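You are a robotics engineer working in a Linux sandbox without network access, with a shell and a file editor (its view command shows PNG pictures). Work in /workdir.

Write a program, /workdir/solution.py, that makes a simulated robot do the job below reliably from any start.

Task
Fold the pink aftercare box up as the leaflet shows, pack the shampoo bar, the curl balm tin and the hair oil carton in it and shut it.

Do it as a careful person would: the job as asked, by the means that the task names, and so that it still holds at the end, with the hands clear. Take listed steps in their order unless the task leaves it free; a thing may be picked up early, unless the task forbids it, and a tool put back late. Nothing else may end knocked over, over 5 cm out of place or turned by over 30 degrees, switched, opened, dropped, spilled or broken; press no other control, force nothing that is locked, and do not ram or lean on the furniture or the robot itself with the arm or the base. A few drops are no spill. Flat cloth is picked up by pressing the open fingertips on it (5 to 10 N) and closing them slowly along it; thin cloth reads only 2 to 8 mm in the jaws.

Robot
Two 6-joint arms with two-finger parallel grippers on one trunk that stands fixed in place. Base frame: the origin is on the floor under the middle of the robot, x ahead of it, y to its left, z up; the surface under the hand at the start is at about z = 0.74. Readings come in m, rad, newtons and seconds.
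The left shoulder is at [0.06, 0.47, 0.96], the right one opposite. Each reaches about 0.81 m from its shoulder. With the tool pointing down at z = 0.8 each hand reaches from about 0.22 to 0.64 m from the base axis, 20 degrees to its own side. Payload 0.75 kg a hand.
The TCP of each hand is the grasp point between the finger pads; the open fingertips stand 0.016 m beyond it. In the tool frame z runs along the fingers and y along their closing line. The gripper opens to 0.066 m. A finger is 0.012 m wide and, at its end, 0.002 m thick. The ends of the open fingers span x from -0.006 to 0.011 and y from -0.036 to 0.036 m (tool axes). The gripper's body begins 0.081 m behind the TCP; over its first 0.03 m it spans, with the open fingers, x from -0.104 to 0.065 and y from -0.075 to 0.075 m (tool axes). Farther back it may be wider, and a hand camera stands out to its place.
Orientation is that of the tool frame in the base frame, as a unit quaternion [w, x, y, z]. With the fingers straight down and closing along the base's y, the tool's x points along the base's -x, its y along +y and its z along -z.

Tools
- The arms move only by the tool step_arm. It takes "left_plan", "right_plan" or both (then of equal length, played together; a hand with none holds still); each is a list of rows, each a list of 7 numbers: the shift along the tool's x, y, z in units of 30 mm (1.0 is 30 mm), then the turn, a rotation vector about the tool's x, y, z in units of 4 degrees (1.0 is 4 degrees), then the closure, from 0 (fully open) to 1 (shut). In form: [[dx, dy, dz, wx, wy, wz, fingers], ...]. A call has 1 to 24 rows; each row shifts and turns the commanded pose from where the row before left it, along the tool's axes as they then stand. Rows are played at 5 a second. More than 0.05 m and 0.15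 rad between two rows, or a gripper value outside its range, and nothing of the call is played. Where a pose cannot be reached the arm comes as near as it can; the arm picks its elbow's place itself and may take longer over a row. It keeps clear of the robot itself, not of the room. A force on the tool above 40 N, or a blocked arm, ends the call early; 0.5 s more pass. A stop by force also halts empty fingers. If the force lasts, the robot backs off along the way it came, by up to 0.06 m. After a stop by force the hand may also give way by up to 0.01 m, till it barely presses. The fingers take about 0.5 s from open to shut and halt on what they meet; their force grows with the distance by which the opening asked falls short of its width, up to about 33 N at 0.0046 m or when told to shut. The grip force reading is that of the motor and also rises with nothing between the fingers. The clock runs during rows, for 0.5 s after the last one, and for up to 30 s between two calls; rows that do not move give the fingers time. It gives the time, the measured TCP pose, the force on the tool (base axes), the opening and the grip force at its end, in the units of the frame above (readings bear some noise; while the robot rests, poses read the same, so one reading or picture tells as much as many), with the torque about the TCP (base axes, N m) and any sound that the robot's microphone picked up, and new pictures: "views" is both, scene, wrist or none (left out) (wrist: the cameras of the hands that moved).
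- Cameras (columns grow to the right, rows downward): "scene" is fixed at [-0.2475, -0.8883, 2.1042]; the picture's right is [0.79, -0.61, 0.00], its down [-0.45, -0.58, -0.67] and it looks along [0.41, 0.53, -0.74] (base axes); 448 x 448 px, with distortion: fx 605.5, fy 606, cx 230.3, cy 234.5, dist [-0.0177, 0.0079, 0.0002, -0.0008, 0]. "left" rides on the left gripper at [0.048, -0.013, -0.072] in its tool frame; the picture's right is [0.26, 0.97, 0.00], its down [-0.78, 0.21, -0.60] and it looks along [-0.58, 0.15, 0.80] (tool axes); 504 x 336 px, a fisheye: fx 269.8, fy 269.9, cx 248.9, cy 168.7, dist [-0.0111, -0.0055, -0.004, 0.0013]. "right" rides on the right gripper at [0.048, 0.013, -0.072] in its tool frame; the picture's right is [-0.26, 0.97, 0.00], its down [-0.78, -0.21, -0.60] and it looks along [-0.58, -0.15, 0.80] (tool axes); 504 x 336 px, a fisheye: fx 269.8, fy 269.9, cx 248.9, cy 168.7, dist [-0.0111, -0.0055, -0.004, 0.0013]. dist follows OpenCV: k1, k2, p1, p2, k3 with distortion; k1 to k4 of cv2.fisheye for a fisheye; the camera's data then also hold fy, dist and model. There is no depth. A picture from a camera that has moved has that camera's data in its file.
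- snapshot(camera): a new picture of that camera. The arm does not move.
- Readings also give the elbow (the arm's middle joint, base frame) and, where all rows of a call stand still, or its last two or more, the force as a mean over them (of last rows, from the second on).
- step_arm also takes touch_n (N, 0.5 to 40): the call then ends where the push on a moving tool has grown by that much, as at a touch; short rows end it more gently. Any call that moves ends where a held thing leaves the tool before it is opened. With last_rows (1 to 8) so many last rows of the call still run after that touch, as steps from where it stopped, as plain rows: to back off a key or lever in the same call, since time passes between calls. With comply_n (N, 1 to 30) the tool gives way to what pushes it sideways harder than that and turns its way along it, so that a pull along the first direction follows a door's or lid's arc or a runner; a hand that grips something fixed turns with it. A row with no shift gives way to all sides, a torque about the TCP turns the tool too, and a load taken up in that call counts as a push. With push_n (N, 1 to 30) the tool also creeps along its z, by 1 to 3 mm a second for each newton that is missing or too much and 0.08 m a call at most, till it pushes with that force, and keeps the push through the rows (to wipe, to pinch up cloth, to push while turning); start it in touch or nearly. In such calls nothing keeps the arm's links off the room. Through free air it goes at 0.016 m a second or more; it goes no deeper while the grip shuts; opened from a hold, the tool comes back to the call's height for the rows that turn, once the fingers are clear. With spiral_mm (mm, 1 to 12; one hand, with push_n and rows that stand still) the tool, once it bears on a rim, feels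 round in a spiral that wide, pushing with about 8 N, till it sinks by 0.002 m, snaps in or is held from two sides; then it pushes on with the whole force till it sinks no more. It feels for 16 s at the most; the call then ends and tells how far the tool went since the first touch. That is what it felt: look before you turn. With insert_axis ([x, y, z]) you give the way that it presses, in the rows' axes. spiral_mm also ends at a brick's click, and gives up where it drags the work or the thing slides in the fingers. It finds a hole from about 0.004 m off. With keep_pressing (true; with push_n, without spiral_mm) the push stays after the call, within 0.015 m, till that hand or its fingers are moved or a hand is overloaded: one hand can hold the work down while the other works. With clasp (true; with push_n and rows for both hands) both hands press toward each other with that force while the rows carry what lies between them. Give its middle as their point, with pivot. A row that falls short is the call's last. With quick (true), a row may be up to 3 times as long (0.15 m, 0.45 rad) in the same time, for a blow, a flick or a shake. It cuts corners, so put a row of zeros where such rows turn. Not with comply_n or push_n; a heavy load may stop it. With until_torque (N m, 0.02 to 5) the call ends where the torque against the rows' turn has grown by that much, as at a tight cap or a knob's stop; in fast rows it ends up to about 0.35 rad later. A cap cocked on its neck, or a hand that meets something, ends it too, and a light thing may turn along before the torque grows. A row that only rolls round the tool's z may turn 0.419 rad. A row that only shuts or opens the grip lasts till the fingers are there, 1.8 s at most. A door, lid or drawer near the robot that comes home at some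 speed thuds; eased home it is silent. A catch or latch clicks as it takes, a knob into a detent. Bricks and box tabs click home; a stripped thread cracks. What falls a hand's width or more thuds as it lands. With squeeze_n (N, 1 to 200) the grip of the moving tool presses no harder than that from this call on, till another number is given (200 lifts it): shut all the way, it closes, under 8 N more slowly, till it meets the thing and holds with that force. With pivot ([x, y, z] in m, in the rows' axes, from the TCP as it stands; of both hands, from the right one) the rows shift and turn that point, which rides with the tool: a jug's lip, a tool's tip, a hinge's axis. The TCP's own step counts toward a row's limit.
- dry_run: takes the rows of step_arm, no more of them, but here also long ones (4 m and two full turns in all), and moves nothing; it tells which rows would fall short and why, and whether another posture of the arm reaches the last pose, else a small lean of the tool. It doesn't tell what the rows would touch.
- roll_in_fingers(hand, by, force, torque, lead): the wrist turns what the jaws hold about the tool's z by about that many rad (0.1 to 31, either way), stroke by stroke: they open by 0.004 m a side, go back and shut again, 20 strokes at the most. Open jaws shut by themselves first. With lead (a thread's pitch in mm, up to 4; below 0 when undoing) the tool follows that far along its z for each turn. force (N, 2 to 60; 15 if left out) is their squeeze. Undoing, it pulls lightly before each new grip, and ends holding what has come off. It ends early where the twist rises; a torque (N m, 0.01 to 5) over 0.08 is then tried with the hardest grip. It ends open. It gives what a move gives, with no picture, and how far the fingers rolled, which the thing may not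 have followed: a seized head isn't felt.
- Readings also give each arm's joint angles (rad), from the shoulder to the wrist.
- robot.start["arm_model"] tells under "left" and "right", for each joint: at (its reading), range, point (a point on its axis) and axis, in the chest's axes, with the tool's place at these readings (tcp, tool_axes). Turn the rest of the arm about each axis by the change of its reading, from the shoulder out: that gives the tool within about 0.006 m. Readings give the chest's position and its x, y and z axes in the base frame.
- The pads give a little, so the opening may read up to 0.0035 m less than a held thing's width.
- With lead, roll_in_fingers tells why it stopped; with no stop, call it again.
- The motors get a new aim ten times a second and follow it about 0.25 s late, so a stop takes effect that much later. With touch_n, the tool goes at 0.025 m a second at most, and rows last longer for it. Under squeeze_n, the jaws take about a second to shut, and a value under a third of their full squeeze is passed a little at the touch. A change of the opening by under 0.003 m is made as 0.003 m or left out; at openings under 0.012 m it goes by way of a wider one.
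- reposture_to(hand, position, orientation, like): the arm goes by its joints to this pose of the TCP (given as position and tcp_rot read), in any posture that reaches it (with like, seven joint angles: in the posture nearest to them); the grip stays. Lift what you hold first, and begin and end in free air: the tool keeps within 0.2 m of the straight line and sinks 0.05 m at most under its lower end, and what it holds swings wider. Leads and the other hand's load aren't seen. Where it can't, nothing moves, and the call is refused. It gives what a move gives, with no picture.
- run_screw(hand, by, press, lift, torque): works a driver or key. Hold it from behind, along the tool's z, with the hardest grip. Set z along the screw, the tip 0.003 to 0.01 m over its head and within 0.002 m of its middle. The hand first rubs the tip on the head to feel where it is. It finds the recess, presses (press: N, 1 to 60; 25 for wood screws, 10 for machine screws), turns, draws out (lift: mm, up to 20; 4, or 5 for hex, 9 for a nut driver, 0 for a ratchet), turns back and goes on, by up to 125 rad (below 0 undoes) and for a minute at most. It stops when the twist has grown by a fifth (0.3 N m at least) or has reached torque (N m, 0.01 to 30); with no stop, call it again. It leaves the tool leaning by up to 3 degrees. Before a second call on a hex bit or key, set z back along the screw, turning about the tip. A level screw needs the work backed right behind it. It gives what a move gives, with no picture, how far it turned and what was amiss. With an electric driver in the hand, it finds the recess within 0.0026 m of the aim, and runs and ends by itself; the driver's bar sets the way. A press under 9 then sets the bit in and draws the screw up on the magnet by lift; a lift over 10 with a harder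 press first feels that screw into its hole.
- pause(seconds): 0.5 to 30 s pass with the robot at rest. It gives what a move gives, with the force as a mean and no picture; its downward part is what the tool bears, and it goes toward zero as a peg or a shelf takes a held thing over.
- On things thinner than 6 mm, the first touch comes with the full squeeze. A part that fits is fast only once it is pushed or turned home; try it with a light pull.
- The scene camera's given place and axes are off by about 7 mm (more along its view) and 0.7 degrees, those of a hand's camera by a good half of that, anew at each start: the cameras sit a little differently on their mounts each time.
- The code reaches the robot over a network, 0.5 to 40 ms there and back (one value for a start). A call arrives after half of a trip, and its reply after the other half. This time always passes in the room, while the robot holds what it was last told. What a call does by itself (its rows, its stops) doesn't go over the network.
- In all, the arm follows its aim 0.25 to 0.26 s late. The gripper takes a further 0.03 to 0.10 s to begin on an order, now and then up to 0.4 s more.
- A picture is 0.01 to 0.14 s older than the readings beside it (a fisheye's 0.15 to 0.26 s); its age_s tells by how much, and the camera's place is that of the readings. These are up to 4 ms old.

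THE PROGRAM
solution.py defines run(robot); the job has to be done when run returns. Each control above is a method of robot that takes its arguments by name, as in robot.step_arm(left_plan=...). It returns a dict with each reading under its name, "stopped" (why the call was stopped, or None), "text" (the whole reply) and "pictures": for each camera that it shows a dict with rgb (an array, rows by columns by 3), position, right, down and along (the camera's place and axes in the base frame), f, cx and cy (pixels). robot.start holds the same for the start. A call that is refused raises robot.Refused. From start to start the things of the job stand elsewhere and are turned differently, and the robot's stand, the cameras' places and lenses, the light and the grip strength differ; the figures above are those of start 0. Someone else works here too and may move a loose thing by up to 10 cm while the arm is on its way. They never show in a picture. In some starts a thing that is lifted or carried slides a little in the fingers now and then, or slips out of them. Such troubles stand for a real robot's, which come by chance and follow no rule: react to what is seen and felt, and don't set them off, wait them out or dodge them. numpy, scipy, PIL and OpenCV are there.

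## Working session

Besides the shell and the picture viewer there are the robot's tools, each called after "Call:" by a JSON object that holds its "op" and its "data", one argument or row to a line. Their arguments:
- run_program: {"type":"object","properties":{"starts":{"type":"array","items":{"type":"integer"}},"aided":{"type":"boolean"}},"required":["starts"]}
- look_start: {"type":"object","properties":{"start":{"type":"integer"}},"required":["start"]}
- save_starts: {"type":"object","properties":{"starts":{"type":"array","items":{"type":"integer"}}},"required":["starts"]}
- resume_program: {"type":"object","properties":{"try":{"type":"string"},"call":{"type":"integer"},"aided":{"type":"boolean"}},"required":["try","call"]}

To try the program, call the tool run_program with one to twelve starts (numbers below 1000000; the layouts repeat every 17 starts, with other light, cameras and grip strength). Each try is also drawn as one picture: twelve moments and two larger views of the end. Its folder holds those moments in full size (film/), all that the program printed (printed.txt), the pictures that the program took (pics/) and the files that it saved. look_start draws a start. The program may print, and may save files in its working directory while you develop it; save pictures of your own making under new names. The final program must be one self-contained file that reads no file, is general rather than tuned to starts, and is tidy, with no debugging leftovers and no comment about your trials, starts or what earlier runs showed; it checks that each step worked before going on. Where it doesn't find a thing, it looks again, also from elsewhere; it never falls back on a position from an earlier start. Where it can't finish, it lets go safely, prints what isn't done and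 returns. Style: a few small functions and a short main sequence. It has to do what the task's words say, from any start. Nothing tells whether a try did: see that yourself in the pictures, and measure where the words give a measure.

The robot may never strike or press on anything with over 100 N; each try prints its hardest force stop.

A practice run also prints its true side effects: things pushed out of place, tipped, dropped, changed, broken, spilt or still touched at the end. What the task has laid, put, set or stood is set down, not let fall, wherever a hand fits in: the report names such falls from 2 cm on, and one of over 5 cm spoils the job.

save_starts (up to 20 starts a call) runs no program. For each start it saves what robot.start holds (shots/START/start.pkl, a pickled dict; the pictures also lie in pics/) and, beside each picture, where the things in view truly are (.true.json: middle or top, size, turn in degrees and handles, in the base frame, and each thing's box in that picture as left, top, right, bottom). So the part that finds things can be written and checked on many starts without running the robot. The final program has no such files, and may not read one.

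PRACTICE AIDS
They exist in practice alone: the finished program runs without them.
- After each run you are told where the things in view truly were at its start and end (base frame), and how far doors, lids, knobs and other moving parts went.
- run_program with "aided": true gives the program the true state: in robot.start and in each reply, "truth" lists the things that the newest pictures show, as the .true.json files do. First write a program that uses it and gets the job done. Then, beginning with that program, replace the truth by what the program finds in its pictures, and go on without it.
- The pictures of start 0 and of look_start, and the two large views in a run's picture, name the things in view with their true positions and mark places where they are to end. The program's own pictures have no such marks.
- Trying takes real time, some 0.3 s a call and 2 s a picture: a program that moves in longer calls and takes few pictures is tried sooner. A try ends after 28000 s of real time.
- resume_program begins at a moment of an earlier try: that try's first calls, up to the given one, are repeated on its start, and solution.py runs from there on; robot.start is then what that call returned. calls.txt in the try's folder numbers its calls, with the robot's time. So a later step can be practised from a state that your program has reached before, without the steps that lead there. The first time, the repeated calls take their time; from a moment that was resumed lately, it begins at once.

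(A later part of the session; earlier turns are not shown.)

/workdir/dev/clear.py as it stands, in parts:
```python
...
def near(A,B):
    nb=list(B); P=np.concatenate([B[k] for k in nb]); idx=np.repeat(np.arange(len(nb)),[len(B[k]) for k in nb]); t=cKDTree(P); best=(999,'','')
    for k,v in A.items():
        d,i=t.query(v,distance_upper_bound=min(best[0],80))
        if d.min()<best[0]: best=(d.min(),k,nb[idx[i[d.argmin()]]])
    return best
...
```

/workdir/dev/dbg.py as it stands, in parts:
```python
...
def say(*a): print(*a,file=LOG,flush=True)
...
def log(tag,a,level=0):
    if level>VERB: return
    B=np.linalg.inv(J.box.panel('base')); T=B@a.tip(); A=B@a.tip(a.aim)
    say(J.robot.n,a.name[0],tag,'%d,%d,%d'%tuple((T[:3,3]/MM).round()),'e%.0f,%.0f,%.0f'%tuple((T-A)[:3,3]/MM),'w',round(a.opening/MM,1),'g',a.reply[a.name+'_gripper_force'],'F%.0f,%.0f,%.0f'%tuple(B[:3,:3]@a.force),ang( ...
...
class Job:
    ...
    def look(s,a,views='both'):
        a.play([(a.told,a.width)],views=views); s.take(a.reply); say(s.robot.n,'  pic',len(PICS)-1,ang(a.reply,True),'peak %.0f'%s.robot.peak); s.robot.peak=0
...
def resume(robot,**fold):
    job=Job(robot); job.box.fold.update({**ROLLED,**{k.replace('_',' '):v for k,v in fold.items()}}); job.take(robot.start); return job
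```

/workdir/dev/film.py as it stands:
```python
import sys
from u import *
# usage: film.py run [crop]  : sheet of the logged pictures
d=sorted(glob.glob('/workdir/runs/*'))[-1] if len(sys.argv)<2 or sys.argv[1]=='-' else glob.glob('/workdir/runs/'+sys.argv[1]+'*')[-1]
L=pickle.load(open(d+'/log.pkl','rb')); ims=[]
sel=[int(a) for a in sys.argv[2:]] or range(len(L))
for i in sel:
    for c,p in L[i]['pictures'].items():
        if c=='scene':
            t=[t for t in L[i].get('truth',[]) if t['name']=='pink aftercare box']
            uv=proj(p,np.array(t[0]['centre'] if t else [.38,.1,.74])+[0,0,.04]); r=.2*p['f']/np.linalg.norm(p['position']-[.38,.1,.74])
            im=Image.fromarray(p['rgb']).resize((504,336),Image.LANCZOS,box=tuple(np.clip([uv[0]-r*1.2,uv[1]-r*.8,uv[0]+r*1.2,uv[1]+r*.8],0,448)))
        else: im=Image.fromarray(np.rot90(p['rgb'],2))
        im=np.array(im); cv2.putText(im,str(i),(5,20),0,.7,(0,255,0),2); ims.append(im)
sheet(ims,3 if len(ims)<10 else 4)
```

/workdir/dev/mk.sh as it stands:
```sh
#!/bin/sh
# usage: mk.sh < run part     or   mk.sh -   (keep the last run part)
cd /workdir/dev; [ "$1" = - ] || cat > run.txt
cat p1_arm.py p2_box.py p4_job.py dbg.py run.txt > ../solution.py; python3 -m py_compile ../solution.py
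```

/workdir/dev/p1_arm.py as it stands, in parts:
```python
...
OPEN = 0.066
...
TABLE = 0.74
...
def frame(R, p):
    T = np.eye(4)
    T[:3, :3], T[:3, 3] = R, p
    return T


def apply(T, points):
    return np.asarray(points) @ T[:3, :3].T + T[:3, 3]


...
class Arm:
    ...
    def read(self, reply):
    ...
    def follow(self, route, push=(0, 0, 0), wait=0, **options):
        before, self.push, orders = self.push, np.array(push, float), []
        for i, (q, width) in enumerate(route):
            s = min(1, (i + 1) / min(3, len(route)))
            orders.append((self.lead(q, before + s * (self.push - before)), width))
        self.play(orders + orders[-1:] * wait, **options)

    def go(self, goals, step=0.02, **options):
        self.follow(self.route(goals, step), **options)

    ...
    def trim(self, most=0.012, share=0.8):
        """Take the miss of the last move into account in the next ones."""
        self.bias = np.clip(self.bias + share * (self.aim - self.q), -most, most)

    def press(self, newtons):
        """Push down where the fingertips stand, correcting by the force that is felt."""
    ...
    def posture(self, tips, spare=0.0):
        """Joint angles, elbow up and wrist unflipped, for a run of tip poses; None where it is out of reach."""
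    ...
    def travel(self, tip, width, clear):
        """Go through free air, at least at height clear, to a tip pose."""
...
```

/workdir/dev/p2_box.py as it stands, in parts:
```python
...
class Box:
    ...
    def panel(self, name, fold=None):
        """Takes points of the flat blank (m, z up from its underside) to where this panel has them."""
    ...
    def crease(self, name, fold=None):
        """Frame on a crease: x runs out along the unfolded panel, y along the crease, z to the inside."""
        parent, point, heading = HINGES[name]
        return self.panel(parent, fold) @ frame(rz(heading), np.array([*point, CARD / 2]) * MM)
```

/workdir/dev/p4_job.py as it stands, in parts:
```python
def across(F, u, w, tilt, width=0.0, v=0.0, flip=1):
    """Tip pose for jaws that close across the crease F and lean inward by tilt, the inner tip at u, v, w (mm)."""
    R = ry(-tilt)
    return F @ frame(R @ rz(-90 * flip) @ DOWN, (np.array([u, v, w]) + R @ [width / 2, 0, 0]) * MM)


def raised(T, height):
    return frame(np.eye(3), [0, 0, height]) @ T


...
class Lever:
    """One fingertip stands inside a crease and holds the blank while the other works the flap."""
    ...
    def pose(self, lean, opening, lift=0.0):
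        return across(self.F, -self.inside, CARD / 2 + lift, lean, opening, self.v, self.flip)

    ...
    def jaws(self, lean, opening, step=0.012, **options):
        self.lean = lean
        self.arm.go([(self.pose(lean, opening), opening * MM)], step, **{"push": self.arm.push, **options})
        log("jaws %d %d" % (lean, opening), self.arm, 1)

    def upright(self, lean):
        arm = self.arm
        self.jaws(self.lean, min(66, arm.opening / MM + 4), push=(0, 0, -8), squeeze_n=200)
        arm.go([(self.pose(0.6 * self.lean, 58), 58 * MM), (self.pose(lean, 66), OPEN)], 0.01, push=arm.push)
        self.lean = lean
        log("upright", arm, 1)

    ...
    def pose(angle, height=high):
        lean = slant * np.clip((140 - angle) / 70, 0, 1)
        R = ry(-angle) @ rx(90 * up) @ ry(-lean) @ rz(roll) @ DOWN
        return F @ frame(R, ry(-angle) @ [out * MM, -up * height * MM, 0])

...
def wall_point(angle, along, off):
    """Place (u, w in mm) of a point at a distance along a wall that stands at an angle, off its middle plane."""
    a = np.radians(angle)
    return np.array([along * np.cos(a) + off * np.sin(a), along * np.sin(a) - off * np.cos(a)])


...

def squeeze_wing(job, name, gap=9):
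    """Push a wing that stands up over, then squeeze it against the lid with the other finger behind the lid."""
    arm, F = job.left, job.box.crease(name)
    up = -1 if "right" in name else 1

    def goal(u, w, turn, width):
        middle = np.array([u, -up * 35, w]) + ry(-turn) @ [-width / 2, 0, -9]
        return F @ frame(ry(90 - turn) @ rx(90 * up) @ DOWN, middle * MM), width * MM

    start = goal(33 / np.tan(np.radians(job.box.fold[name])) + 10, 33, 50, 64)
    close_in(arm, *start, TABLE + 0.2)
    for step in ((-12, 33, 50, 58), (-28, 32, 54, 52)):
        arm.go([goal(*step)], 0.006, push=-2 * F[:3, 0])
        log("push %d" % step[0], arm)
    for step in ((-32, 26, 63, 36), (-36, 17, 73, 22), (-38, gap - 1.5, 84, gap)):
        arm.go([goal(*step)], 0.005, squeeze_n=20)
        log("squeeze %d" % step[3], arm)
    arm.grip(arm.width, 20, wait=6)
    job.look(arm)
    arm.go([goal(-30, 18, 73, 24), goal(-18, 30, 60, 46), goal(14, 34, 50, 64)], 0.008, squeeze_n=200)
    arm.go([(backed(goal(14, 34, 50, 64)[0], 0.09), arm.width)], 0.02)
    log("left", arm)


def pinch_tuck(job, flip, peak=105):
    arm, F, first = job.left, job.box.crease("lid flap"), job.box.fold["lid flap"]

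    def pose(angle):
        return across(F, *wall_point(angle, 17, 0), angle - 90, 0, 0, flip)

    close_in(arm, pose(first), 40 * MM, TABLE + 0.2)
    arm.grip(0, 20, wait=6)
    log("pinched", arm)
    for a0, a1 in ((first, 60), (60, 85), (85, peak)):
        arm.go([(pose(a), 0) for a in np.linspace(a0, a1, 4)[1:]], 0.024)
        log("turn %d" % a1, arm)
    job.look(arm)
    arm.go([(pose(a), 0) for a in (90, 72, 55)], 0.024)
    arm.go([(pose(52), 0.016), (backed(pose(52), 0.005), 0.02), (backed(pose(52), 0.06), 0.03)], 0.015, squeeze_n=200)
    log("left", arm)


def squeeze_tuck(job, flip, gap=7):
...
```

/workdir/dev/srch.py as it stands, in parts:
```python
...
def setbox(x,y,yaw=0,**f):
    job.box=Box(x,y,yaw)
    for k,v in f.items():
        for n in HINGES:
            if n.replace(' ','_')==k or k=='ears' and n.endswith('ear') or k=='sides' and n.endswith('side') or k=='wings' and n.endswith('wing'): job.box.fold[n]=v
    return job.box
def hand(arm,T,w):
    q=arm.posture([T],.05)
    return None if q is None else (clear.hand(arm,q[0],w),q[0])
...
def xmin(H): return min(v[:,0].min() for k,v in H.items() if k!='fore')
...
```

Call:
{"op": "resume_program", "data": {
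  "try": "046_start7",
  "call": 502,
  "aided": true
}}

```text
start 7: the program ran to its end; ended at 855 s after 42 calls; force stops 0; side effects: care front is still touched; care inner is still touched; picture: runs/047_start7/film.png
truly, at the start (base frame, m): pink aftercare box middle [0.379, 0.065, 0.741], turned 5.0 degrees; shampoo bar middle [0.49, -0.268, 0.754], turned 107.0 degrees; pink aftercare box inside top [0.379, 0.067, 0.743], turned 5.0 degrees; curl balm tin middle [0.414, -0.286, 0.754], turned 95.0 degrees; hair oil carton middle [0.343, -0.302, 0.754], turned 100.0 degrees; pink aftercare box left side middle [0.273, 0.056, 0.741], turned to -0.0 degrees (shut 90.0, open 0.0); pink aftercare box back wall middle [0.37, 0.166, 0.741], turned to -0.0 degrees (shut 90.0, open 0.0); pink aftercare box left back ear middle [0.265, 0.156, 0.741], turned to 0.0 degrees (shut 90.0, open 0.0); pink aftercare box front wall middle [0.388, -0.036, 0.741], turned to -0.0 degrees (shut 90.0, open 0.0); pink aftercare box right side middle [0.485, 0.075, 0.741], turned to -0.0 degrees (shut 90.0, open 0.0); pink aftercare box left front ear middle [0.283, -0.046, 0.741], turned to -0.0 degrees (shut 90.0, open 0.0); pink aftercare box wall top middle [0.391, -0.064, 0.741], turned to -0.0 degrees (shut 90.0, open 0.0); pink aftercare box right back ear middle [0.476, 0.175, 0.741], turned to 0.0 degrees (shut 90.0, open 0.0); goods tray middle [0.417, -0.285, 0.745], turned 103.0 degrees; pink aftercare box inner wall middle [0.393, -0.091, 0.741], turned to 0.0 degrees (shut 90.0, open 0.0); pink aftercare box right front ear middle [0.494, -0.028, 0.741], turned to -0.0 degrees (shut 90.0, open 0.0)
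truly, at the end (base frame, m): pink aftercare box middle [0.376, 0.076, 0.741], turned -3.0 degrees; shampoo bar middle [0.49, -0.268, 0.754], turned 107.0 degrees; pink aftercare box inside top [0.376, 0.078, 0.743], turned -3.0 degrees; curl balm tin middle [0.414, -0.286, 0.754], turned 95.0 degrees; hair oil carton middle [0.343, -0.302, 0.754], turned 100.0 degrees; pink aftercare box left front ear middle [0.319, 0.006, 0.766], turned to 89.6 degrees (shut 90.0, open 0.0); pink aftercare box inner wall middle [0.372, 0.006, 0.767], turned to 100.4 degrees (shut 90.0, open 0.0); pink aftercare box front wall middle [0.371, 0.0, 0.766], turned to 89.9 degrees (shut 90.0, open 0.0); pink aftercare box wall top middle [0.372, 0.003, 0.791], turned to 80.0 degrees (shut 90.0, open 0.0); pink aftercare box right front ear middle [0.424, 0.0, 0.767], turned to 89.6 degrees (shut 90.0, open 0.0); pink aftercare box left side middle [0.294, 0.081, 0.766], turned to 89.3 degrees (shut 90.0, open 0.0); pink aftercare box lid flap middle [0.391, 0.349, 0.821], turned to -4.2 degrees (shut 90.0, open 0.0); pink aftercare box right side middle [0.458, 0.071, 0.766], turned to 88.8 degrees (shut 90.0, open 0.0); pink aftercare box left lid wing middle [0.303, 0.265, 0.805], turned to 69.2 degrees (shut 90.0, open 0.0); pink aftercare box left back ear middle [0.326, 0.151, 0.766], turned to 92.8 degrees (shut 90.0, open 0.0); pink aftercare box lid middle [0.387, 0.264, 0.788], turned to -1.8 degrees (shut 90.0, open 0.0)
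truly, parts that move: pink aftercare box left side turns from 90 (shut) to 0 (open) degrees: -0 at the start, -0 to 89.3 on the way, 89.3 at the end; pink aftercare box back wall turns from 90 (shut) to 0 (open) degrees: -0 at the start, -0 to 36.6 on the way, 36.6 at the end; pink aftercare box left back ear turns from 90 (shut) to 0 (open) degrees: 0 at the start, 0 to 92.9 on the way, 92.8 at the end; pink aftercare box front wall turns from 90 (shut) to 0 (open) degrees: -0 at the start, -0 to 90.3 on the way, 89.9 at the end; pink aftercare box right side turns from 90 (shut) to 0 (open) degrees: -0 at the start, -0 to 88.8 on the way, 88.8 at the end; pink aftercare box left front ear turns from 90 (shut) to 0 (open) degrees: -0 at the start, -0 to 89.6 on the way, 89.6 at the end; pink aftercare box wall top turns from 90 (shut) to 0 (open) degrees: -0 at the start, -0 to 80.1 on the way, 80 at the end; pink aftercare box right back ear turns from 90 (shut) to 0 (open) degrees: 0 at the start, 0 to 91.9 on the way, 91.9 at the end
```

```bash
cd /workdir/dev; ./lg; python3 film.py
```

```text
509 l pinched 90,184,117 e0,-1,-3 w 2.0 g 22.0 F-0,1,2 (377 76 0 y-4 t0) rsi:89 lsi:89 rbe:92 lbe:93 fw:90 wt:80 iw:100 bw:36 li:1 rlw:66 lf:14
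511 l turned 46,194,107 e-2,0,-2 w 2.5 g 20.6 F1,-0,1 (376 76 1 y-4 t0) li:-1 rlw:148 llw:69 lf:-18
513 l left 83,223,167 e-1,-0,-1 w 30.9 g 0.0 F0,0,-4 (377 76 0 y-4 t0) bw:37 rlw:82 lf:-4
514   pic 0 (377 76 0 y-4 t0) rsi:89 lsi:89 rfe:90 rbe:92 lbe:93 fw:90 wt:80 iw:100 li:-2 rlw:82 lf:-4 peak 9
READY 514
520 l push -12 49,200,85 e-4,-1,-10 w 57.8 g 0.1 F5,1,-4 (376 76 0 y-3 t0) li:-2
521 l push -28 38,200,85 e-3,-1,-10 w 51.8 g 0.0 F4,1,-4 (376 76 0 y-3 t0)
522 l squeeze 36 42,199,88 e-3,-1,-7 w 35.8 g 0.1 F1,0,-2 (376 76 0 y-3 t0)
523 l squeeze 22 44,201,90 e-2,-1,-4 w 23.8 g 0.0 F-3,-1,-0 (376 76 0 y-3 t0)
524 l squeeze 9 46,202,90 e-1,-1,-3 w 8.3 g 0.1 F-3,1,1 (376 76 0 y-3 t0)
526   pic 1 (376 76 0 y-3 t0) rsi:89 lsi:89 rfe:90 lfe:90 fw:90 wt:80 iw:100 li:-2 rlw:82 llw:69 lf:-4 peak 9
528 l left 84,276,142 e0,1,-3 w 64.3 g 0.1 F-1,0,-4 (376 76 0 y-3 t0)
529   pic 2 (376 76 0 y-3 t0) rsi:89 lsi:89 rfe:90 lfe:90 lbe:93 fw:90 wt:80 iw:100 li:-2 rlw:82 lf:-4 peak 8
READY 529
535 l push -12 -51,204,96 e3,2,2 w 58.2 g 0.0 F-3,-0,2 (376 76 0 y-3 t0)
536 l push -28 -39,204,96 e2,3,1 w 52.2 g 0.1 F-4,-1,3 (376 76 0 y-3 t0)
537 l squeeze 36 -45,201,95 e-0,1,0 w 36.3 g 0.1 F3,0,-3 (376 76 0 y-3 t0)
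538 l squeeze 22 -47,202,94 e-1,0,0 w 22.3 g 0.0 F2,1,-1 (376 76 0 y-3 t0)
539 l squeeze 9 -47,204,93 e0,1,1 w 9.1 g 0.1 F0,1,-1 (376 76 0 y-3 t0)
541   pic 3 (376 76 0 y-3 t0) rsi:89 lsi:89 rfe:90 lfe:90 fw:90 wt:80 iw:100 li:-2 rlw:82 llw:69 lf:-4 peak 9
543 l left -77,277,142 e0,1,-2 w 64.0 g 0.0 F-1,-0,-4 (376 76 0 y-3 t0)
544   pic 4 (376 76 0 y-3 t0) rsi:89 lsi:89 rfe:90 lfe:90 lbe:93 fw:90 wt:80 iw:100 li:-2 llw:69 lf:-4 peak 8
```

View /tmp/a.png

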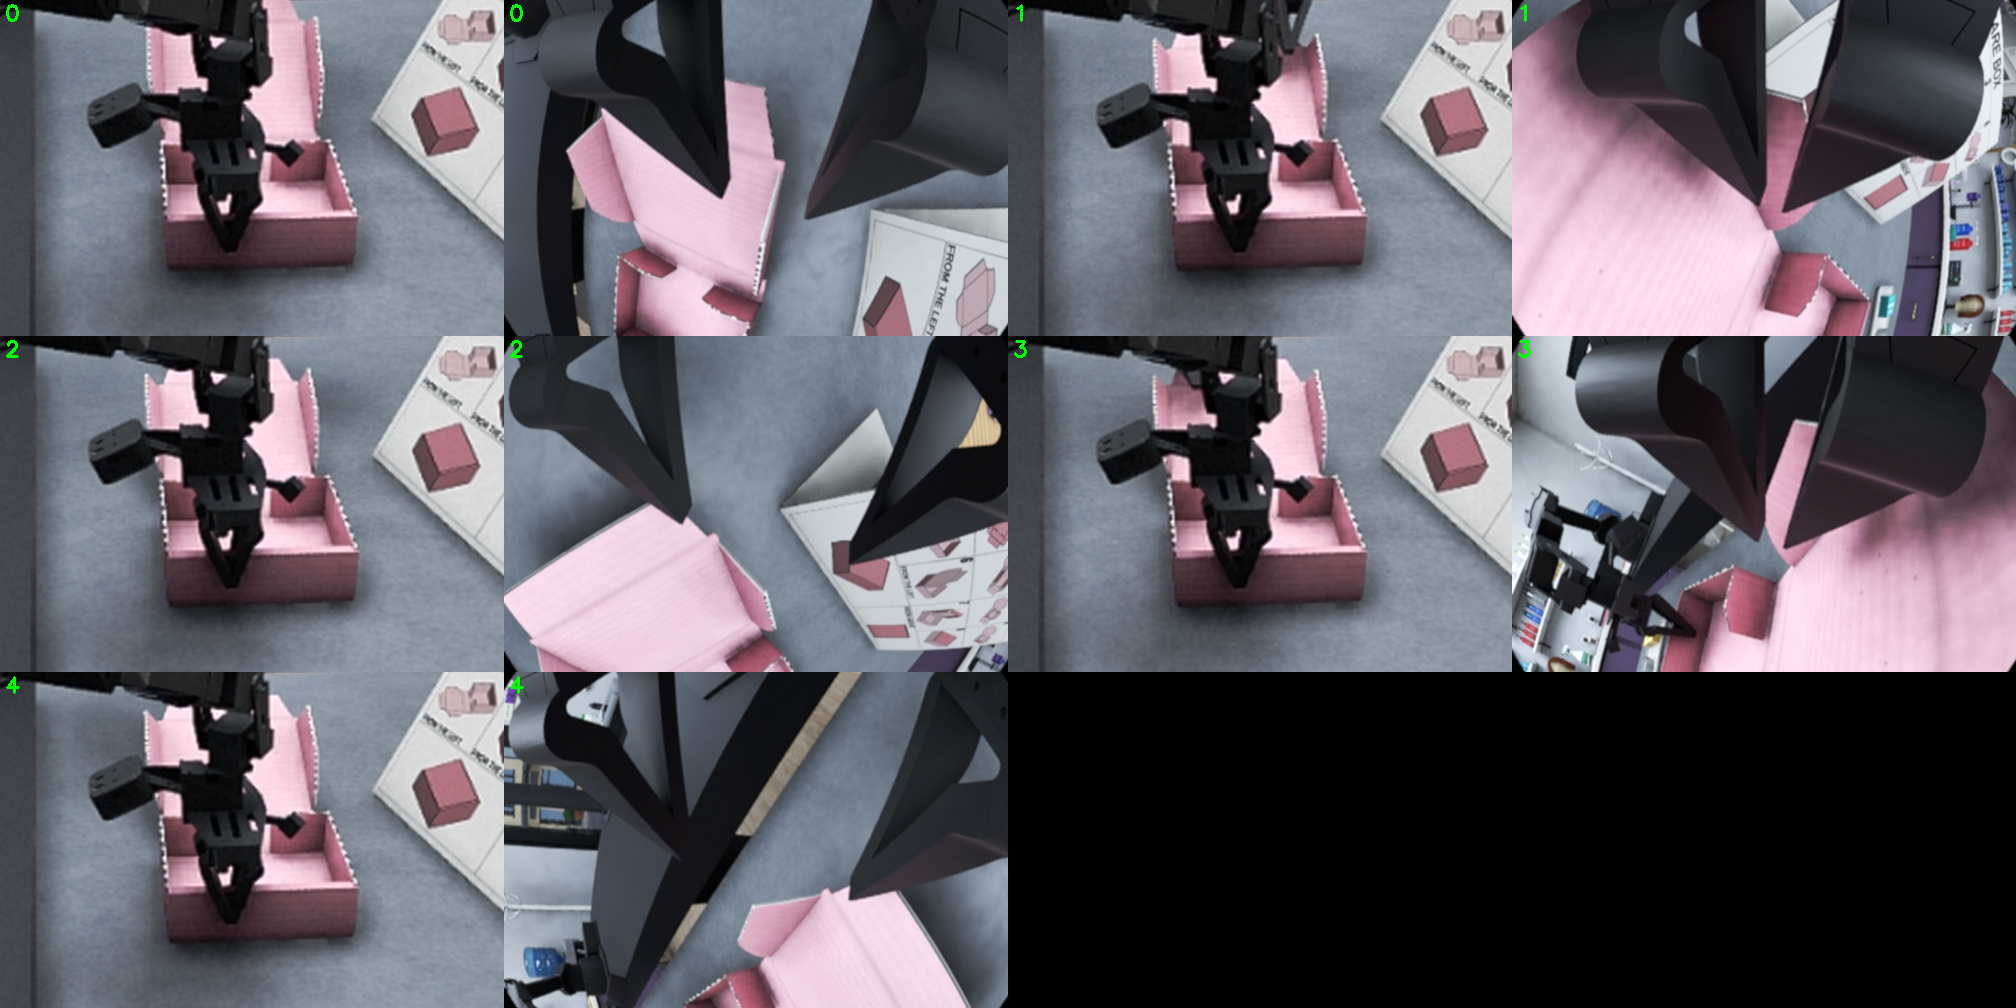

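```bash
cd /workdir/dev; sed -i 's/    close_in(arm, \*start, TABLE + 0.2)$/    close_in(arm, *start, TABLE + 0.2, 80)/' p4_job.py; ./mk.sh <<'E'
N0=514
def run(robot):
    job=resume(robot,lid_flap=-4,right_back_ear=92,left_back_ear=92,back_wall=37,lid=-2,right_lid_wing=82,left_lid_wing=69)
    for name in ("right lid wing","left lid wing"):
        job.look(job.left)
        say("READY",job.robot.n,job.box.fold)
        squeeze_wing(job,name)
    job.look(job.left)
E
python3 fake.py 7 '((.377,.076,-4),{})' | grep -v eye | tail -20
```

```text
ok 546 calls 57 s
```

Call:
{"op": "resume_program", "data": {
  "try": "047_start7",
  "call": 514,
  "aided": true
}}

```text
start 7: the program ran to its end; ended at 859 s after 33 calls; force stops 0; side effects: care front is still touched; care inner is still touched; picture: runs/048_start7/film.png
truly, at the start (base frame, m): pink aftercare box middle [0.379, 0.065, 0.741], turned 5.0 degrees; shampoo bar middle [0.49, -0.268, 0.754], turned 107.0 degrees; pink aftercare box inside top [0.379, 0.067, 0.743], turned 5.0 degrees; curl balm tin middle [0.414, -0.286, 0.754], turned 95.0 degrees; hair oil carton middle [0.343, -0.302, 0.754], turned 100.0 degrees; pink aftercare box left side middle [0.273, 0.056, 0.741], turned to -0.0 degrees (shut 90.0, open 0.0); pink aftercare box back wall middle [0.37, 0.166, 0.741], turned to -0.0 degrees (shut 90.0, open 0.0); pink aftercare box left back ear middle [0.265, 0.156, 0.741], turned to 0.0 degrees (shut 90.0, open 0.0); pink aftercare box front wall middle [0.388, -0.036, 0.741], turned to -0.0 degrees (shut 90.0, open 0.0); pink aftercare box right side middle [0.485, 0.075, 0.741], turned to -0.0 degrees (shut 90.0, open 0.0); pink aftercare box left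 front ear middle [0.283, -0.046, 0.741], turned to -0.0 degrees (shut 90.0, open 0.0); pink aftercare box wall top middle [0.391, -0.064, 0.741], turned to -0.0 degrees (shut 90.0, open 0.0); pink aftercare box right back ear middle [0.476, 0.175, 0.741], turned to 0.0 degrees (shut 90.0, open 0.0); goods tray middle [0.417, -0.285, 0.745], turned 103.0 degrees; pink aftercare box inner wall middle [0.393, -0.091, 0.741], turned to 0.0 degrees (shut 90.0, open 0.0); pink aftercare box right front ear middle [0.494, -0.028, 0.741], turned to -0.0 degrees (shut 90.0, open 0.0)
truly, at the end (base frame, m): pink aftercare box middle [0.376, 0.076, 0.742], turned -2.0 degrees; shampoo bar middle [0.49, -0.268, 0.754], turned 107.0 degrees; pink aftercare box inside top [0.376, 0.078, 0.743], turned -2.0 degrees; curl balm tin middle [0.414, -0.286, 0.754], turned 95.0 degrees; hair oil carton middle [0.343, -0.302, 0.754], turned 100.0 degrees; pink aftercare box left front ear middle [0.321, 0.004, 0.767], turned to 89.6 degrees (shut 90.0, open 0.0); pink aftercare box inner wall middle [0.374, 0.006, 0.768], turned to 100.5 degrees (shut 90.0, open 0.0); pink aftercare box front wall middle [0.374, -0.001, 0.766], turned to 89.6 degrees (shut 90.0, open 0.0); pink aftercare box wall top middle [0.374, 0.003, 0.791], turned to 79.9 degrees (shut 90.0, open 0.0); pink aftercare box right front ear middle [0.426, 0.001, 0.767], turned to 89.6 degrees (shut 90.0, open 0.0); pink aftercare box left side middle [0.294, 0.079, 0.766], turned to 89.3 degrees (shut 90.0, open 0.0); pink aftercare box lid flap middle [0.384, 0.321, 0.871], turned to 2.8 degrees (shut 90.0, open 0.0); pink aftercare box right side middle [0.458, 0.073, 0.766], turned to 88.8 degrees (shut 90.0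, open 0.0); pink aftercare box left lid wing middle [0.298, 0.243, 0.83], turned to 69.3 degrees (shut 90.0, open 0.0); pink aftercare box left back ear middle [0.324, 0.15, 0.766], turned to 92.8 degrees (shut 90.0, open 0.0); pink aftercare box right back ear middle [0.433, 0.146, 0.767], turned to 91.9 degrees (shut 90.0, open 0.0)
truly, parts that move: pink aftercare box left side turns from 90 (shut) to 0 (open) degrees: -0 at the start, -0 to 89.3 on the way, 89.3 at the end; pink aftercare box back wall turns from 90 (shut) to 0 (open) degrees: -0 at the start, -0 to 36.7 on the way, 36.6 at the end; pink aftercare box left back ear turns from 90 (shut) to 0 (open) degrees: 0 at the start, 0 to 92.9 on the way, 92.8 at the end; pink aftercare box front wall turns from 90 (shut) to 0 (open) degrees: -0 at the start, -0 to 90.3 on the way, 89.6 at the end; pink aftercare box right side turns from 90 (shut) to 0 (open) degrees: -0 at the start, -0 to 88.8 on the way, 88.8 at the end; pink aftercare box left front ear turns from 90 (shut) to 0 (open) degrees: -0 at the start, -0 to 89.6 on the way, 89.6 at the end; pink aftercare box wall top turns from 90 (shut) to 0 (open) degrees: -0 at the start, -0 to 80 on the way, 79.9 at the end; pink aftercare box right back ear turns from 90 (shut) to 0 (open) degrees: 0 at the start, 0 to 91.9 on the way, 91.9 at the end
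```

```bash
cd /workdir/dev; ./lg | cut -c1-200; python3 film.py
```

```text
516   pic 0 (377 76 0 y-4 t0) rsi:89 lsi:89 rfe:90 rbe:92 lbe:93 fw:90 wt:80 iw:100 li:-2 rlw:82 lf:-4 peak 8
READY 516 {'right side': 88.8, 'left side': 89.3, 'right front ear': 89.6, 'right back ear': 91.9, 'left front ear': 90, 'left back ear': 92.8, 'front wall': 89.8, 'wall top': 80.0, 'inner wall': 100.
522 l push -12 51,199,87 e-3,-1,-10 w 59.8 g 0.5 F7,0,-3 (373 77 0 y-1 t0) li:0 rlw:88
523 l push -28 40,199,88 e-1,0,-9 w 51.9 g 0.5 F6,0,-3 (370 79 0 y1 t0) rlw:96
524 l squeeze 36 43,199,90 e-2,-0,-7 w 36.3 g 0.3 F-1,-0,-3 (369 79 1 y2 t0) rlw:99 lf:-3
525 l squeeze 22 45,199,92 e-2,-1,-4 w 21.7 g 2.4 F-1,-1,-1 (369 79 1 y2 t0) rlw:110 lf:1
526 STOP stopped in row 8 (left hand): the held thing left the tool; the commanded pose is now the measured one
527 l squeeze 9 47,201,93 e-0,-0,-1 w 9.8 g 4.1 F-2,-1,-2 (369 80 1 y2 t0) li:-1 rlw:131
529   pic 1 (369 80 1 y2 t0) rsi:89 lsi:89 rfe:90 lfe:90 lbe:93 fw:90 wt:80 iw:100 li:-1 rlw:131 lf:1 peak 8
531 l left 115,260,152 e2,1,4 w 64.4 g 0.0 F-0,-0,-4 (368 80 0 y2 t0) rlw:83
532   pic 2 (368 80 0 y2 t0) rsi:89 lsi:89 rfe:90 rbe:92 lfe:90 lbe:93 fw:90 wt:80 iw:100 rlw:83 lf:1 peak 5
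READY 532 {'right side': 88.8, 'left side': 89.3, 'right front ear': 89.6, 'right back ear': 91.9, 'left front ear': 89.6, 'left back ear': 92.8, 'front wall': 89.6, 'wall top': 79.9, 'inner wall': 10
538 l push -12 -52,199,98 e1,-1,1 w 58.5 g 0.0 F-3,-1,0 (375 77 1 y-2 t0) li:0 llw:78
539 l push -28 -40,199,98 e1,-0,0 w 51.7 g 0.7 F-4,1,2 (379 75 1 y-4 t0) llw:88
540 l squeeze 36 -45,197,98 e0,-2,0 w 35.1 g 0.9 F3,-1,-4 (380 74 1 y-5 t0) lf:3
541 l squeeze 22 -47,198,97 e-1,-2,0 w 23.7 g 0.2 F1,-0,-2 (381 74 1 y-5 t0) llw:92
542 l squeeze 9 -47,199,96 e0,-2,1 w 8.5 g 0.6 F-0,1,1 (382 73 1 y-6 t0) llw:86
544   pic 3 (382 73 1 y-6 t0) rsi:89 lsi:89 rbe:92 lbe:93 fw:90 wt:80 iw:100 bw:36 llw:85 lf:3 peak 5
546 l left -128,262,147 e1,-3,-2 w 64.1 g 0.1 F-1,-1,-5 (376 76 1 y-2 t0) llw:69
547   pic 4 (376 76 1 y-2 t0) rsi:89 lsi:89 rfe:90 rbe:92 lfe:90 lbe:93 fw:90 wt:80 iw:100 llw:69 lf:3 peak 5
```

```bash
cd /workdir/dev
python3 - <<'E'
s=open('p4_job.py').read()
a=s.index('def squeeze_wing'); b=s.index('def pinch_tuck')
s=s[:a]+'''def flatten_wing(job, name, flip, gap=17):
    """Press the lid down on the table with one finger and push the wing nearly flat with the other."""
    arm, box = job.left, job.box
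    flat = {"back wall": 0, "lid": 0}
    lever = Lever(arm, box.crease(name, flat), 41.4, box.fold[name], 10 * (1 if "right" in name else -1), flip)
    lever.inside, lever.lean = 44, 0
    landed = lever.pose(0, 66)
    spot = apply(np.linalg.inv(box.panel("lid", flat)), landed[:3, 3])

    def on_lid(share, lift=0.0):
        fold = {key: share * box.fold[key] for key in flat}
        return raised(frame(landed[:3, :3], apply(box.panel("lid", fold), spot)), lift), OPEN

    arm.travel(on_lid(1, 0.07)[0], OPEN, TABLE + 0.19)
    arm.go([on_lid(1, 0.012)], 0.015)
    arm.trim()
    arm.go([on_lid(s) for s in (1, 0.7, 0.4, 0.15)], 0.012)
    arm.go([on_lid(0)], 0.005)
    log("down", arm)
    arm.press(17)
    for lean, opening in ((18, 64), (35, 54), (35, 38), (35, 26), (35, gap)):
        lever.jaws(lean, opening, 0.012 if opening > 50 else 0.003, squeeze_n=15)
        log("jaws %d" % opening, arm)
    arm.follow([(arm.aim, arm.width)], arm.push, wait=8)
    job.look(arm)
    lever.upright(2)
    arm.go([on_lid(s) for s in (0.2, 0.5, 0.8)] + [on_lid(0.8, 0.08)], 0.015)
    log("off", arm)


'''+s[b:]
open('p4_job.py','w').write(s)
E
cat > /tmp/s.py <<'E'
exec(open('/workdir/dev/srch.py').read())
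b=setbox(.372,.08,0,sides=89,ears=90,front_wall=90,wall_top=80,inner_wall=99,back_wall=36,lid=0,lid_flap=0,wings=82)
r=hand(RA,across(b.crease("front wall"), -3.4, 22, 0, 0, -30, 1),.01)
F=b.crease("lid flap")
for flip in(1,-1):
    Ts=[across(F,*wall_point(a,17,0),a-90,0,0,flip) for a in np.linspace(0,115,12)]
    q=LA.posture(Ts,.05)
    if q is None: print(flip,None,max([k for k in range(1,12) if LA.posture(Ts[:k],.05) is not None],default=0)); continue
    H=[clear.hand(LA,x,.004) for x in q]
    print(flip,q.round(2),[round(clear.near(h,r[0])[0]) for h in H],round(min(xmin(h) for h in H)))
E
python3 /tmp/s.py
```

```text
1 [[-0.1   0.28  2.23  1.1   1.13 -0.86]
 [-0.01  0.18  2.22  0.95  1.01 -0.65]
 [ 0.1   0.12  2.19  0.75  0.92 -0.39]
 [ 0.21  0.09  2.14  0.51  0.89 -0.11]
 [ 0.33  0.09  2.08  0.26  0.91  0.18]
 [ 0.45  0.13  2.02  0.03  0.98  0.43]
 [ 0.55  0.19  1.94 -0.15  1.1   0.62]
 [ 0.64  0.27  1.85 -0.28  1.23  0.76]
 [ 0.71  0.37  1.77 -0.39  1.37  0.86]
 [ 0.77  0.48  1.68 -0.48  1.52  0.93]
 [ 0.82  0.59  1.59 -0.56  1.66  0.98]
 [ 0.85  0.71  1.51 -0.63  1.8   1.  ]] [999, 999, 999, 999, 999, 999, 999, 999, 999, 79, 46, 23] 310
-1 None 3
```

```bash
cd /workdir/dev; ./mk.sh <<'E'
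N0=547
def run(robot):
    job=resume(robot,lid_flap=3,right_back_ear=92,left_back_ear=92,back_wall=36.6,lid=-1,right_lid_wing=83,left_lid_wing=69)
    pinch_tuck(job,1)
    job.box.fold["lid flap"]=50; job.look(job.left)
    say("PINCHED",job.robot.n)
    squeeze_tuck(job,1)
    job.box.fold["lid flap"]=98; job.look(job.left)
    say("SQUEEZED",job.robot.n)
    for name,flip in (("right lid wing",1),("left lid wing",-1)):
        flatten_wing(job,name,flip)
        job.look(job.left)
        say("FLATTENED",job.robot.n)
E
python3 fake.py 7 '((.377,.076,-4),{})' | tail -20
```

```text
call 586 {'left': (0, 'rail', 'lid flap')}
call 587 {'left': (0, 'rail', 'lid')}
call 588 {'left': (0, 'rail', 'lid')}
call 589 {'left': (0, 'rail', 'lid flap')}
call 590 {'left': (0, 'wrist', 'right lid wing')}
call 591 {'left': (0, 'rail', 'lid')}
call 597 {'left': (0, 'rail', 'left lid wing')}
call 598 {'left': (0, 'rail', 'lid')}
call 599 {'left': (0, 'wrist', 'lid flap')}
call 600 {'left': (0, 'rail', 'lid')}
call 601 {'left': (0, 'rail', 'lid flap')}
call 602 {'left': (0, 'wrist', 'lid')}
call 603 {'left': (0, 'rail', 'lid')}
call 604 {'left': (0, 'rail', 'lid')}
call 605 {'left': (0, 'rail', 'lid')}
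call 606 {'left': (0, 'rail', 'lid')}
call 607 {'left': (0, 'rail', 'lid')}
call 608 {'left': (0, 'rail', 'lid')}
call 609 {'left': (0, 'rail', 'lid flap')}
ok 610 calls 97 s
```

Call:
{"op": "resume_program", "data": {
  "try": "048_start7",
  "call": 547,
  "aided": true
}}

```text
start 7: the program ran to its end; ended at 951 s after 65 calls; force stops 0; side effects: care front is still touched; care inner is still touched; picture: runs/049_start7/film.png
truly, at the start (base frame, m): pink aftercare box middle [0.379, 0.065, 0.741], turned 5.0 degrees; shampoo bar middle [0.49, -0.268, 0.754], turned 107.0 degrees; pink aftercare box inside top [0.379, 0.067, 0.743], turned 5.0 degrees; curl balm tin middle [0.414, -0.286, 0.754], turned 95.0 degrees; hair oil carton middle [0.343, -0.302, 0.754], turned 100.0 degrees; pink aftercare box left side middle [0.273, 0.056, 0.741], turned to -0.0 degrees (shut 90.0, open 0.0); pink aftercare box back wall middle [0.37, 0.166, 0.741], turned to -0.0 degrees (shut 90.0, open 0.0); pink aftercare box left back ear middle [0.265, 0.156, 0.741], turned to 0.0 degrees (shut 90.0, open 0.0); pink aftercare box front wall middle [0.388, -0.036, 0.741], turned to -0.0 degrees (shut 90.0, open 0.0); pink aftercare box right side middle [0.485, 0.075, 0.741], turned to -0.0 degrees (shut 90.0, open 0.0); pink aftercare box left front ear middle [0.283, -0.046, 0.741], turned to -0.0 degrees (shut 90.0, open 0.0); pink aftercare box wall top middle [0.391, -0.064, 0.741], turned to -0.0 degrees (shut 90.0, open 0.0); pink aftercare box right back ear middle [0.476, 0.175, 0.741], turned to 0.0 degrees (shut 90.0, open 0.0); goods tray middle [0.417, -0.285, 0.745], turned 103.0 degrees; pink aftercare box inner wall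 middle [0.393, -0.091, 0.741], turned to 0.0 degrees (shut 90.0, open 0.0); pink aftercare box right front ear middle [0.494, -0.028, 0.741], turned to -0.0 degrees (shut 90.0, open 0.0)
truly, at the end (base frame, m): pink aftercare box middle [0.377, 0.076, 0.743], turned -1.0 degrees; shampoo bar middle [0.49, -0.268, 0.754], turned 107.0 degrees; pink aftercare box inside top [0.377, 0.078, 0.744], turned -1.0 degrees; curl balm tin middle [0.414, -0.286, 0.754], turned 95.0 degrees; hair oil carton middle [0.343, -0.302, 0.754], turned 100.0 degrees; pink aftercare box left front ear middle [0.323, 0.004, 0.769], turned to 89.6 degrees (shut 90.0, open 0.0); pink aftercare box inner wall middle [0.376, 0.006, 0.77], turned to 100.7 degrees (shut 90.0, open 0.0); pink aftercare box front wall middle [0.376, 0.0, 0.769], turned to 89.6 degrees (shut 90.0, open 0.0); pink aftercare box wall top middle [0.376, 0.004, 0.794], turned to 79.7 degrees (shut 90.0, open 0.0); pink aftercare box left lid wing middle [0.302, 0.277, 0.764], turned to 89.6 degrees (shut 90.0, open 0.0); pink aftercare box right front ear middle [0.429, 0.002, 0.769], turned to 89.6 degrees (shut 90.0, open 0.0); pink aftercare box left side middle [0.295, 0.078, 0.768], turned to 89.2 degrees (shut 90.0, open 0.0); pink aftercare box lid middle [0.379, 0.273, 0.745], turned to -0.0 degrees (shut 90.0, open 0.0); pink aftercare box lid flap middle [0.381, 0.356, 0.763], turned to 52.1 degrees (shut 90.0, open 0.0); pink aftercare box right side middle [0.459, 0.075, 0.767], turned to 88.8 degrees (shut 90.0, open 0.0); pink aftercare box left back ear middle [0.323, 0.149, 0.766], turned to 92.7 degrees (shut 90.0, open 0.0)
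truly, parts that move: pink aftercare box left side turns from 90 (shut) to 0 (open) degrees: -0 at the start, -0 to 89.3 on the way, 89.2 at the end; pink aftercare box back wall turns from 90 (shut) to 0 (open) degrees: -0 at the start, -0 to 36.7 on the way, 2.6 at the end; pink aftercare box left back ear turns from 90 (shut) to 0 (open) degrees: 0 at the start, 0 to 92.8 on the way, 92.7 at the end; pink aftercare box front wall turns from 90 (shut) to 0 (open) degrees: -0 at the start, -0 to 90.5 on the way, 89.6 at the end; pink aftercare box right side turns from 90 (shut) to 0 (open) degrees: -0 at the start, -0 to 88.8 on the way, 88.8 at the end; pink aftercare box left front ear turns from 90 (shut) to 0 (open) degrees: -0 at the start, -0 to 90 on the way, 89.6 at the end; pink aftercare box wall top turns from 90 (shut) to 0 (open) degrees: -0 at the start, -0 to 80 on the way, 79.7 at the end; pink aftercare box right back ear turns from 90 (shut) to 0 (open) degrees: 0 at the start, 0 to 91.9 on the way, 91.9 at the end
```

```bash
cd /workdir/dev; ./lg | cut -c1-200; python3 film.py
```

```text
555 l pinched 0,246,123 e0,0,-2 w 2.0 g 20.7 F-0,1,2 (376 77 1 y-1 t1) rsi:89 lsi:89 rfe:90 lfe:90 fw:90 wt:80 iw:100 rlw:83 llw:69 lf:3
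556 l turn 60 2,231,132 e2,1,1 w 2.1 g 21.6 F-4,2,1 (376 77 1 y-1 t1) li:3 lf:57
557 l turn 85 1,225,129 e1,1,1 w 2.1 g 21.2 F-4,3,1 (375 77 1 y-1 t1) lf:82
558 l turn 105 1,220,125 e1,1,1 w 2.1 g 21.2 F-4,4,1 (375 77 2 y-1 t1) lf:102
559   pic 0 (375 77 2 y-1 t1) rsi:89 lsi:89 lbe:93 fw:90 wt:80 iw:100 bw:35 li:3 rlw:83 llw:69 lf:102 peak 6
561 l left 6,236,190 e1,2,-1 w 30.4 g 0.0 F0,-1,-4 (375 77 2 y-1 t1) rbe:92 li:1 lf:52
562   pic 1 (375 77 2 y-1 t1) rsi:89 lsi:89 rfe:90 lfe:90 lbe:93 fw:90 wt:80 iw:100 li:1 rlw:83 lf:52 peak 5
PINCHED 562
567 l curl 8 1,233,128 e1,0,2 w 38.6 g 0.1 F0,1,2 (376 77 2 y-1 t1) lf:55
568 l curl -5 3,223,123 e3,2,2 w 32.6 g 0.9 F0,3,4 (376 77 2 y-1 t1) lf:52
569 l curl -16 8,223,119 e8,10,5 w 27.0 g 0.5 F1,8,10 (381 73 2 y-1 t1)
570 l curl -25 10,226,109 e10,18,4 w 19.5 g 0.2 F-3,14,13 (384 68 2 y-1 t1) fw:90
571 l curl -30 13,229,102 e13,21,5 w 7.6 g 0.1 F-1,17,12 (387 65 1 y-1 t1)
573   pic 2 (387 65 1 y-1 t1) rsi:89 lsi:89 rbe:92 lbe:93 fw:90 wt:80 iw:101 li:1 rlw:83 llw:69 lf:52 peak 21
574 l left -12,286,156 e0,-1,-1 w 42.7 g 0.1 F0,-1,-4 (376 75 1 y0 t1) fw:90
575   pic 3 (376 75 1 y0 t1) rsi:89 lsi:89 rfe:90 lfe:90 lbe:93 fw:90 wt:80 iw:101 li:1 rlw:83 lf:52 peak 4
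SQUEEZED 575
581 l down 65,208,3 e-1,1,-0 w 65.7 g 0.6 F1,-2,5 (376 76 1 y0 t1) bw:1 li:-0
584 l jaws 64 63,207,12 e-1,0,-0 w 65.0 g 0.0 F2,-2,20 (376 76 2 y0 t1)
585 l jaws 54 53,206,18 e-2,-1,-0 w 53.1 g 0.0 F3,-1,13 (376 76 2 y-1 t1) rlw:102
586 l jaws 38 48,207,14 e-0,-0,-0 w 36.8 g 0.0 F7,-3,11 (376 76 2 y-1 t1) rlw:122
587 l jaws 26 44,207,11 e1,0,0 w 25.5 g 0.1 F5,-1,13 (375 76 2 y0 t1) rlw:144
588 l jaws 17 41,207,8 e2,0,0 w 16.5 g 0.1 F6,-1,13 (375 76 2 y0 t1) rlw:159
590   pic 4 (375 76 2 y0 t1) lsi:89 rfe:90 rbe:92 fw:90 wt:80 iw:101 rlw:159 llw:69 lf:52 peak 22
593 l off 66,209,80 e0,2,-4 w 64.8 g 0.0 F0,1,-3 (374 78 2 y0 t1) rlw:92
594   pic 5 (374 78 2 y0 t1) rsi:89 lsi:89 rfe:90 rbe:92 lbe:93 fw:90 wt:80 iw:101 rlw:92 lf:52 peak 13
FLATTENED 594
600 l down -67,208,4 e-1,1,1 w 64.8 g 0.1 F-0,-0,3 (374 78 2 y0 t1)
602 l jaws 64 -65,209,13 e-2,2,-0 w 64.1 g 0.0 F-4,1,19 (374 78 2 y0 t1) llw:72
603 l jaws 54 -57,209,19 e-2,2,0 w 54.2 g 0.1 F-4,1,20 (374 78 2 y0 t1) llw:98
604 l jaws 38 -53,209,14 e-4,2,0 w 38.8 g 0.1 F-7,0,20 (374 78 2 y0 t1) llw:117
605 l jaws 26 -49,209,10 e-6,2,-0 w 24.5 g 0.0 F-8,2,24 (374 78 2 y0 t1) llw:142
606 l jaws 17 -47,209,8 e-7,2,0 w 16.2 g 0.1 F-8,3,22 (374 78 2 y0 t1) llw:158
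608   pic 6 (374 78 2 y0 t1) lsi:89 rfe:90 lbe:93 fw:90 wt:80 iw:101 bw:1 rlw:92 llw:158 lf:52 peak 25
611 l off -66,208,86 e0,1,1 w 65.2 g 0.0 F-0,-1,-4 (377 76 2 y-1 t1) bw:3 llw:90
612   pic 7 (377 76 2 y-1 t1) rsi:89 lsi:89 rfe:90 lfe:90 lbe:93 fw:90 wt:80 iw:101 llw:90 lf:52 peak 18
FLATTENED 612
```

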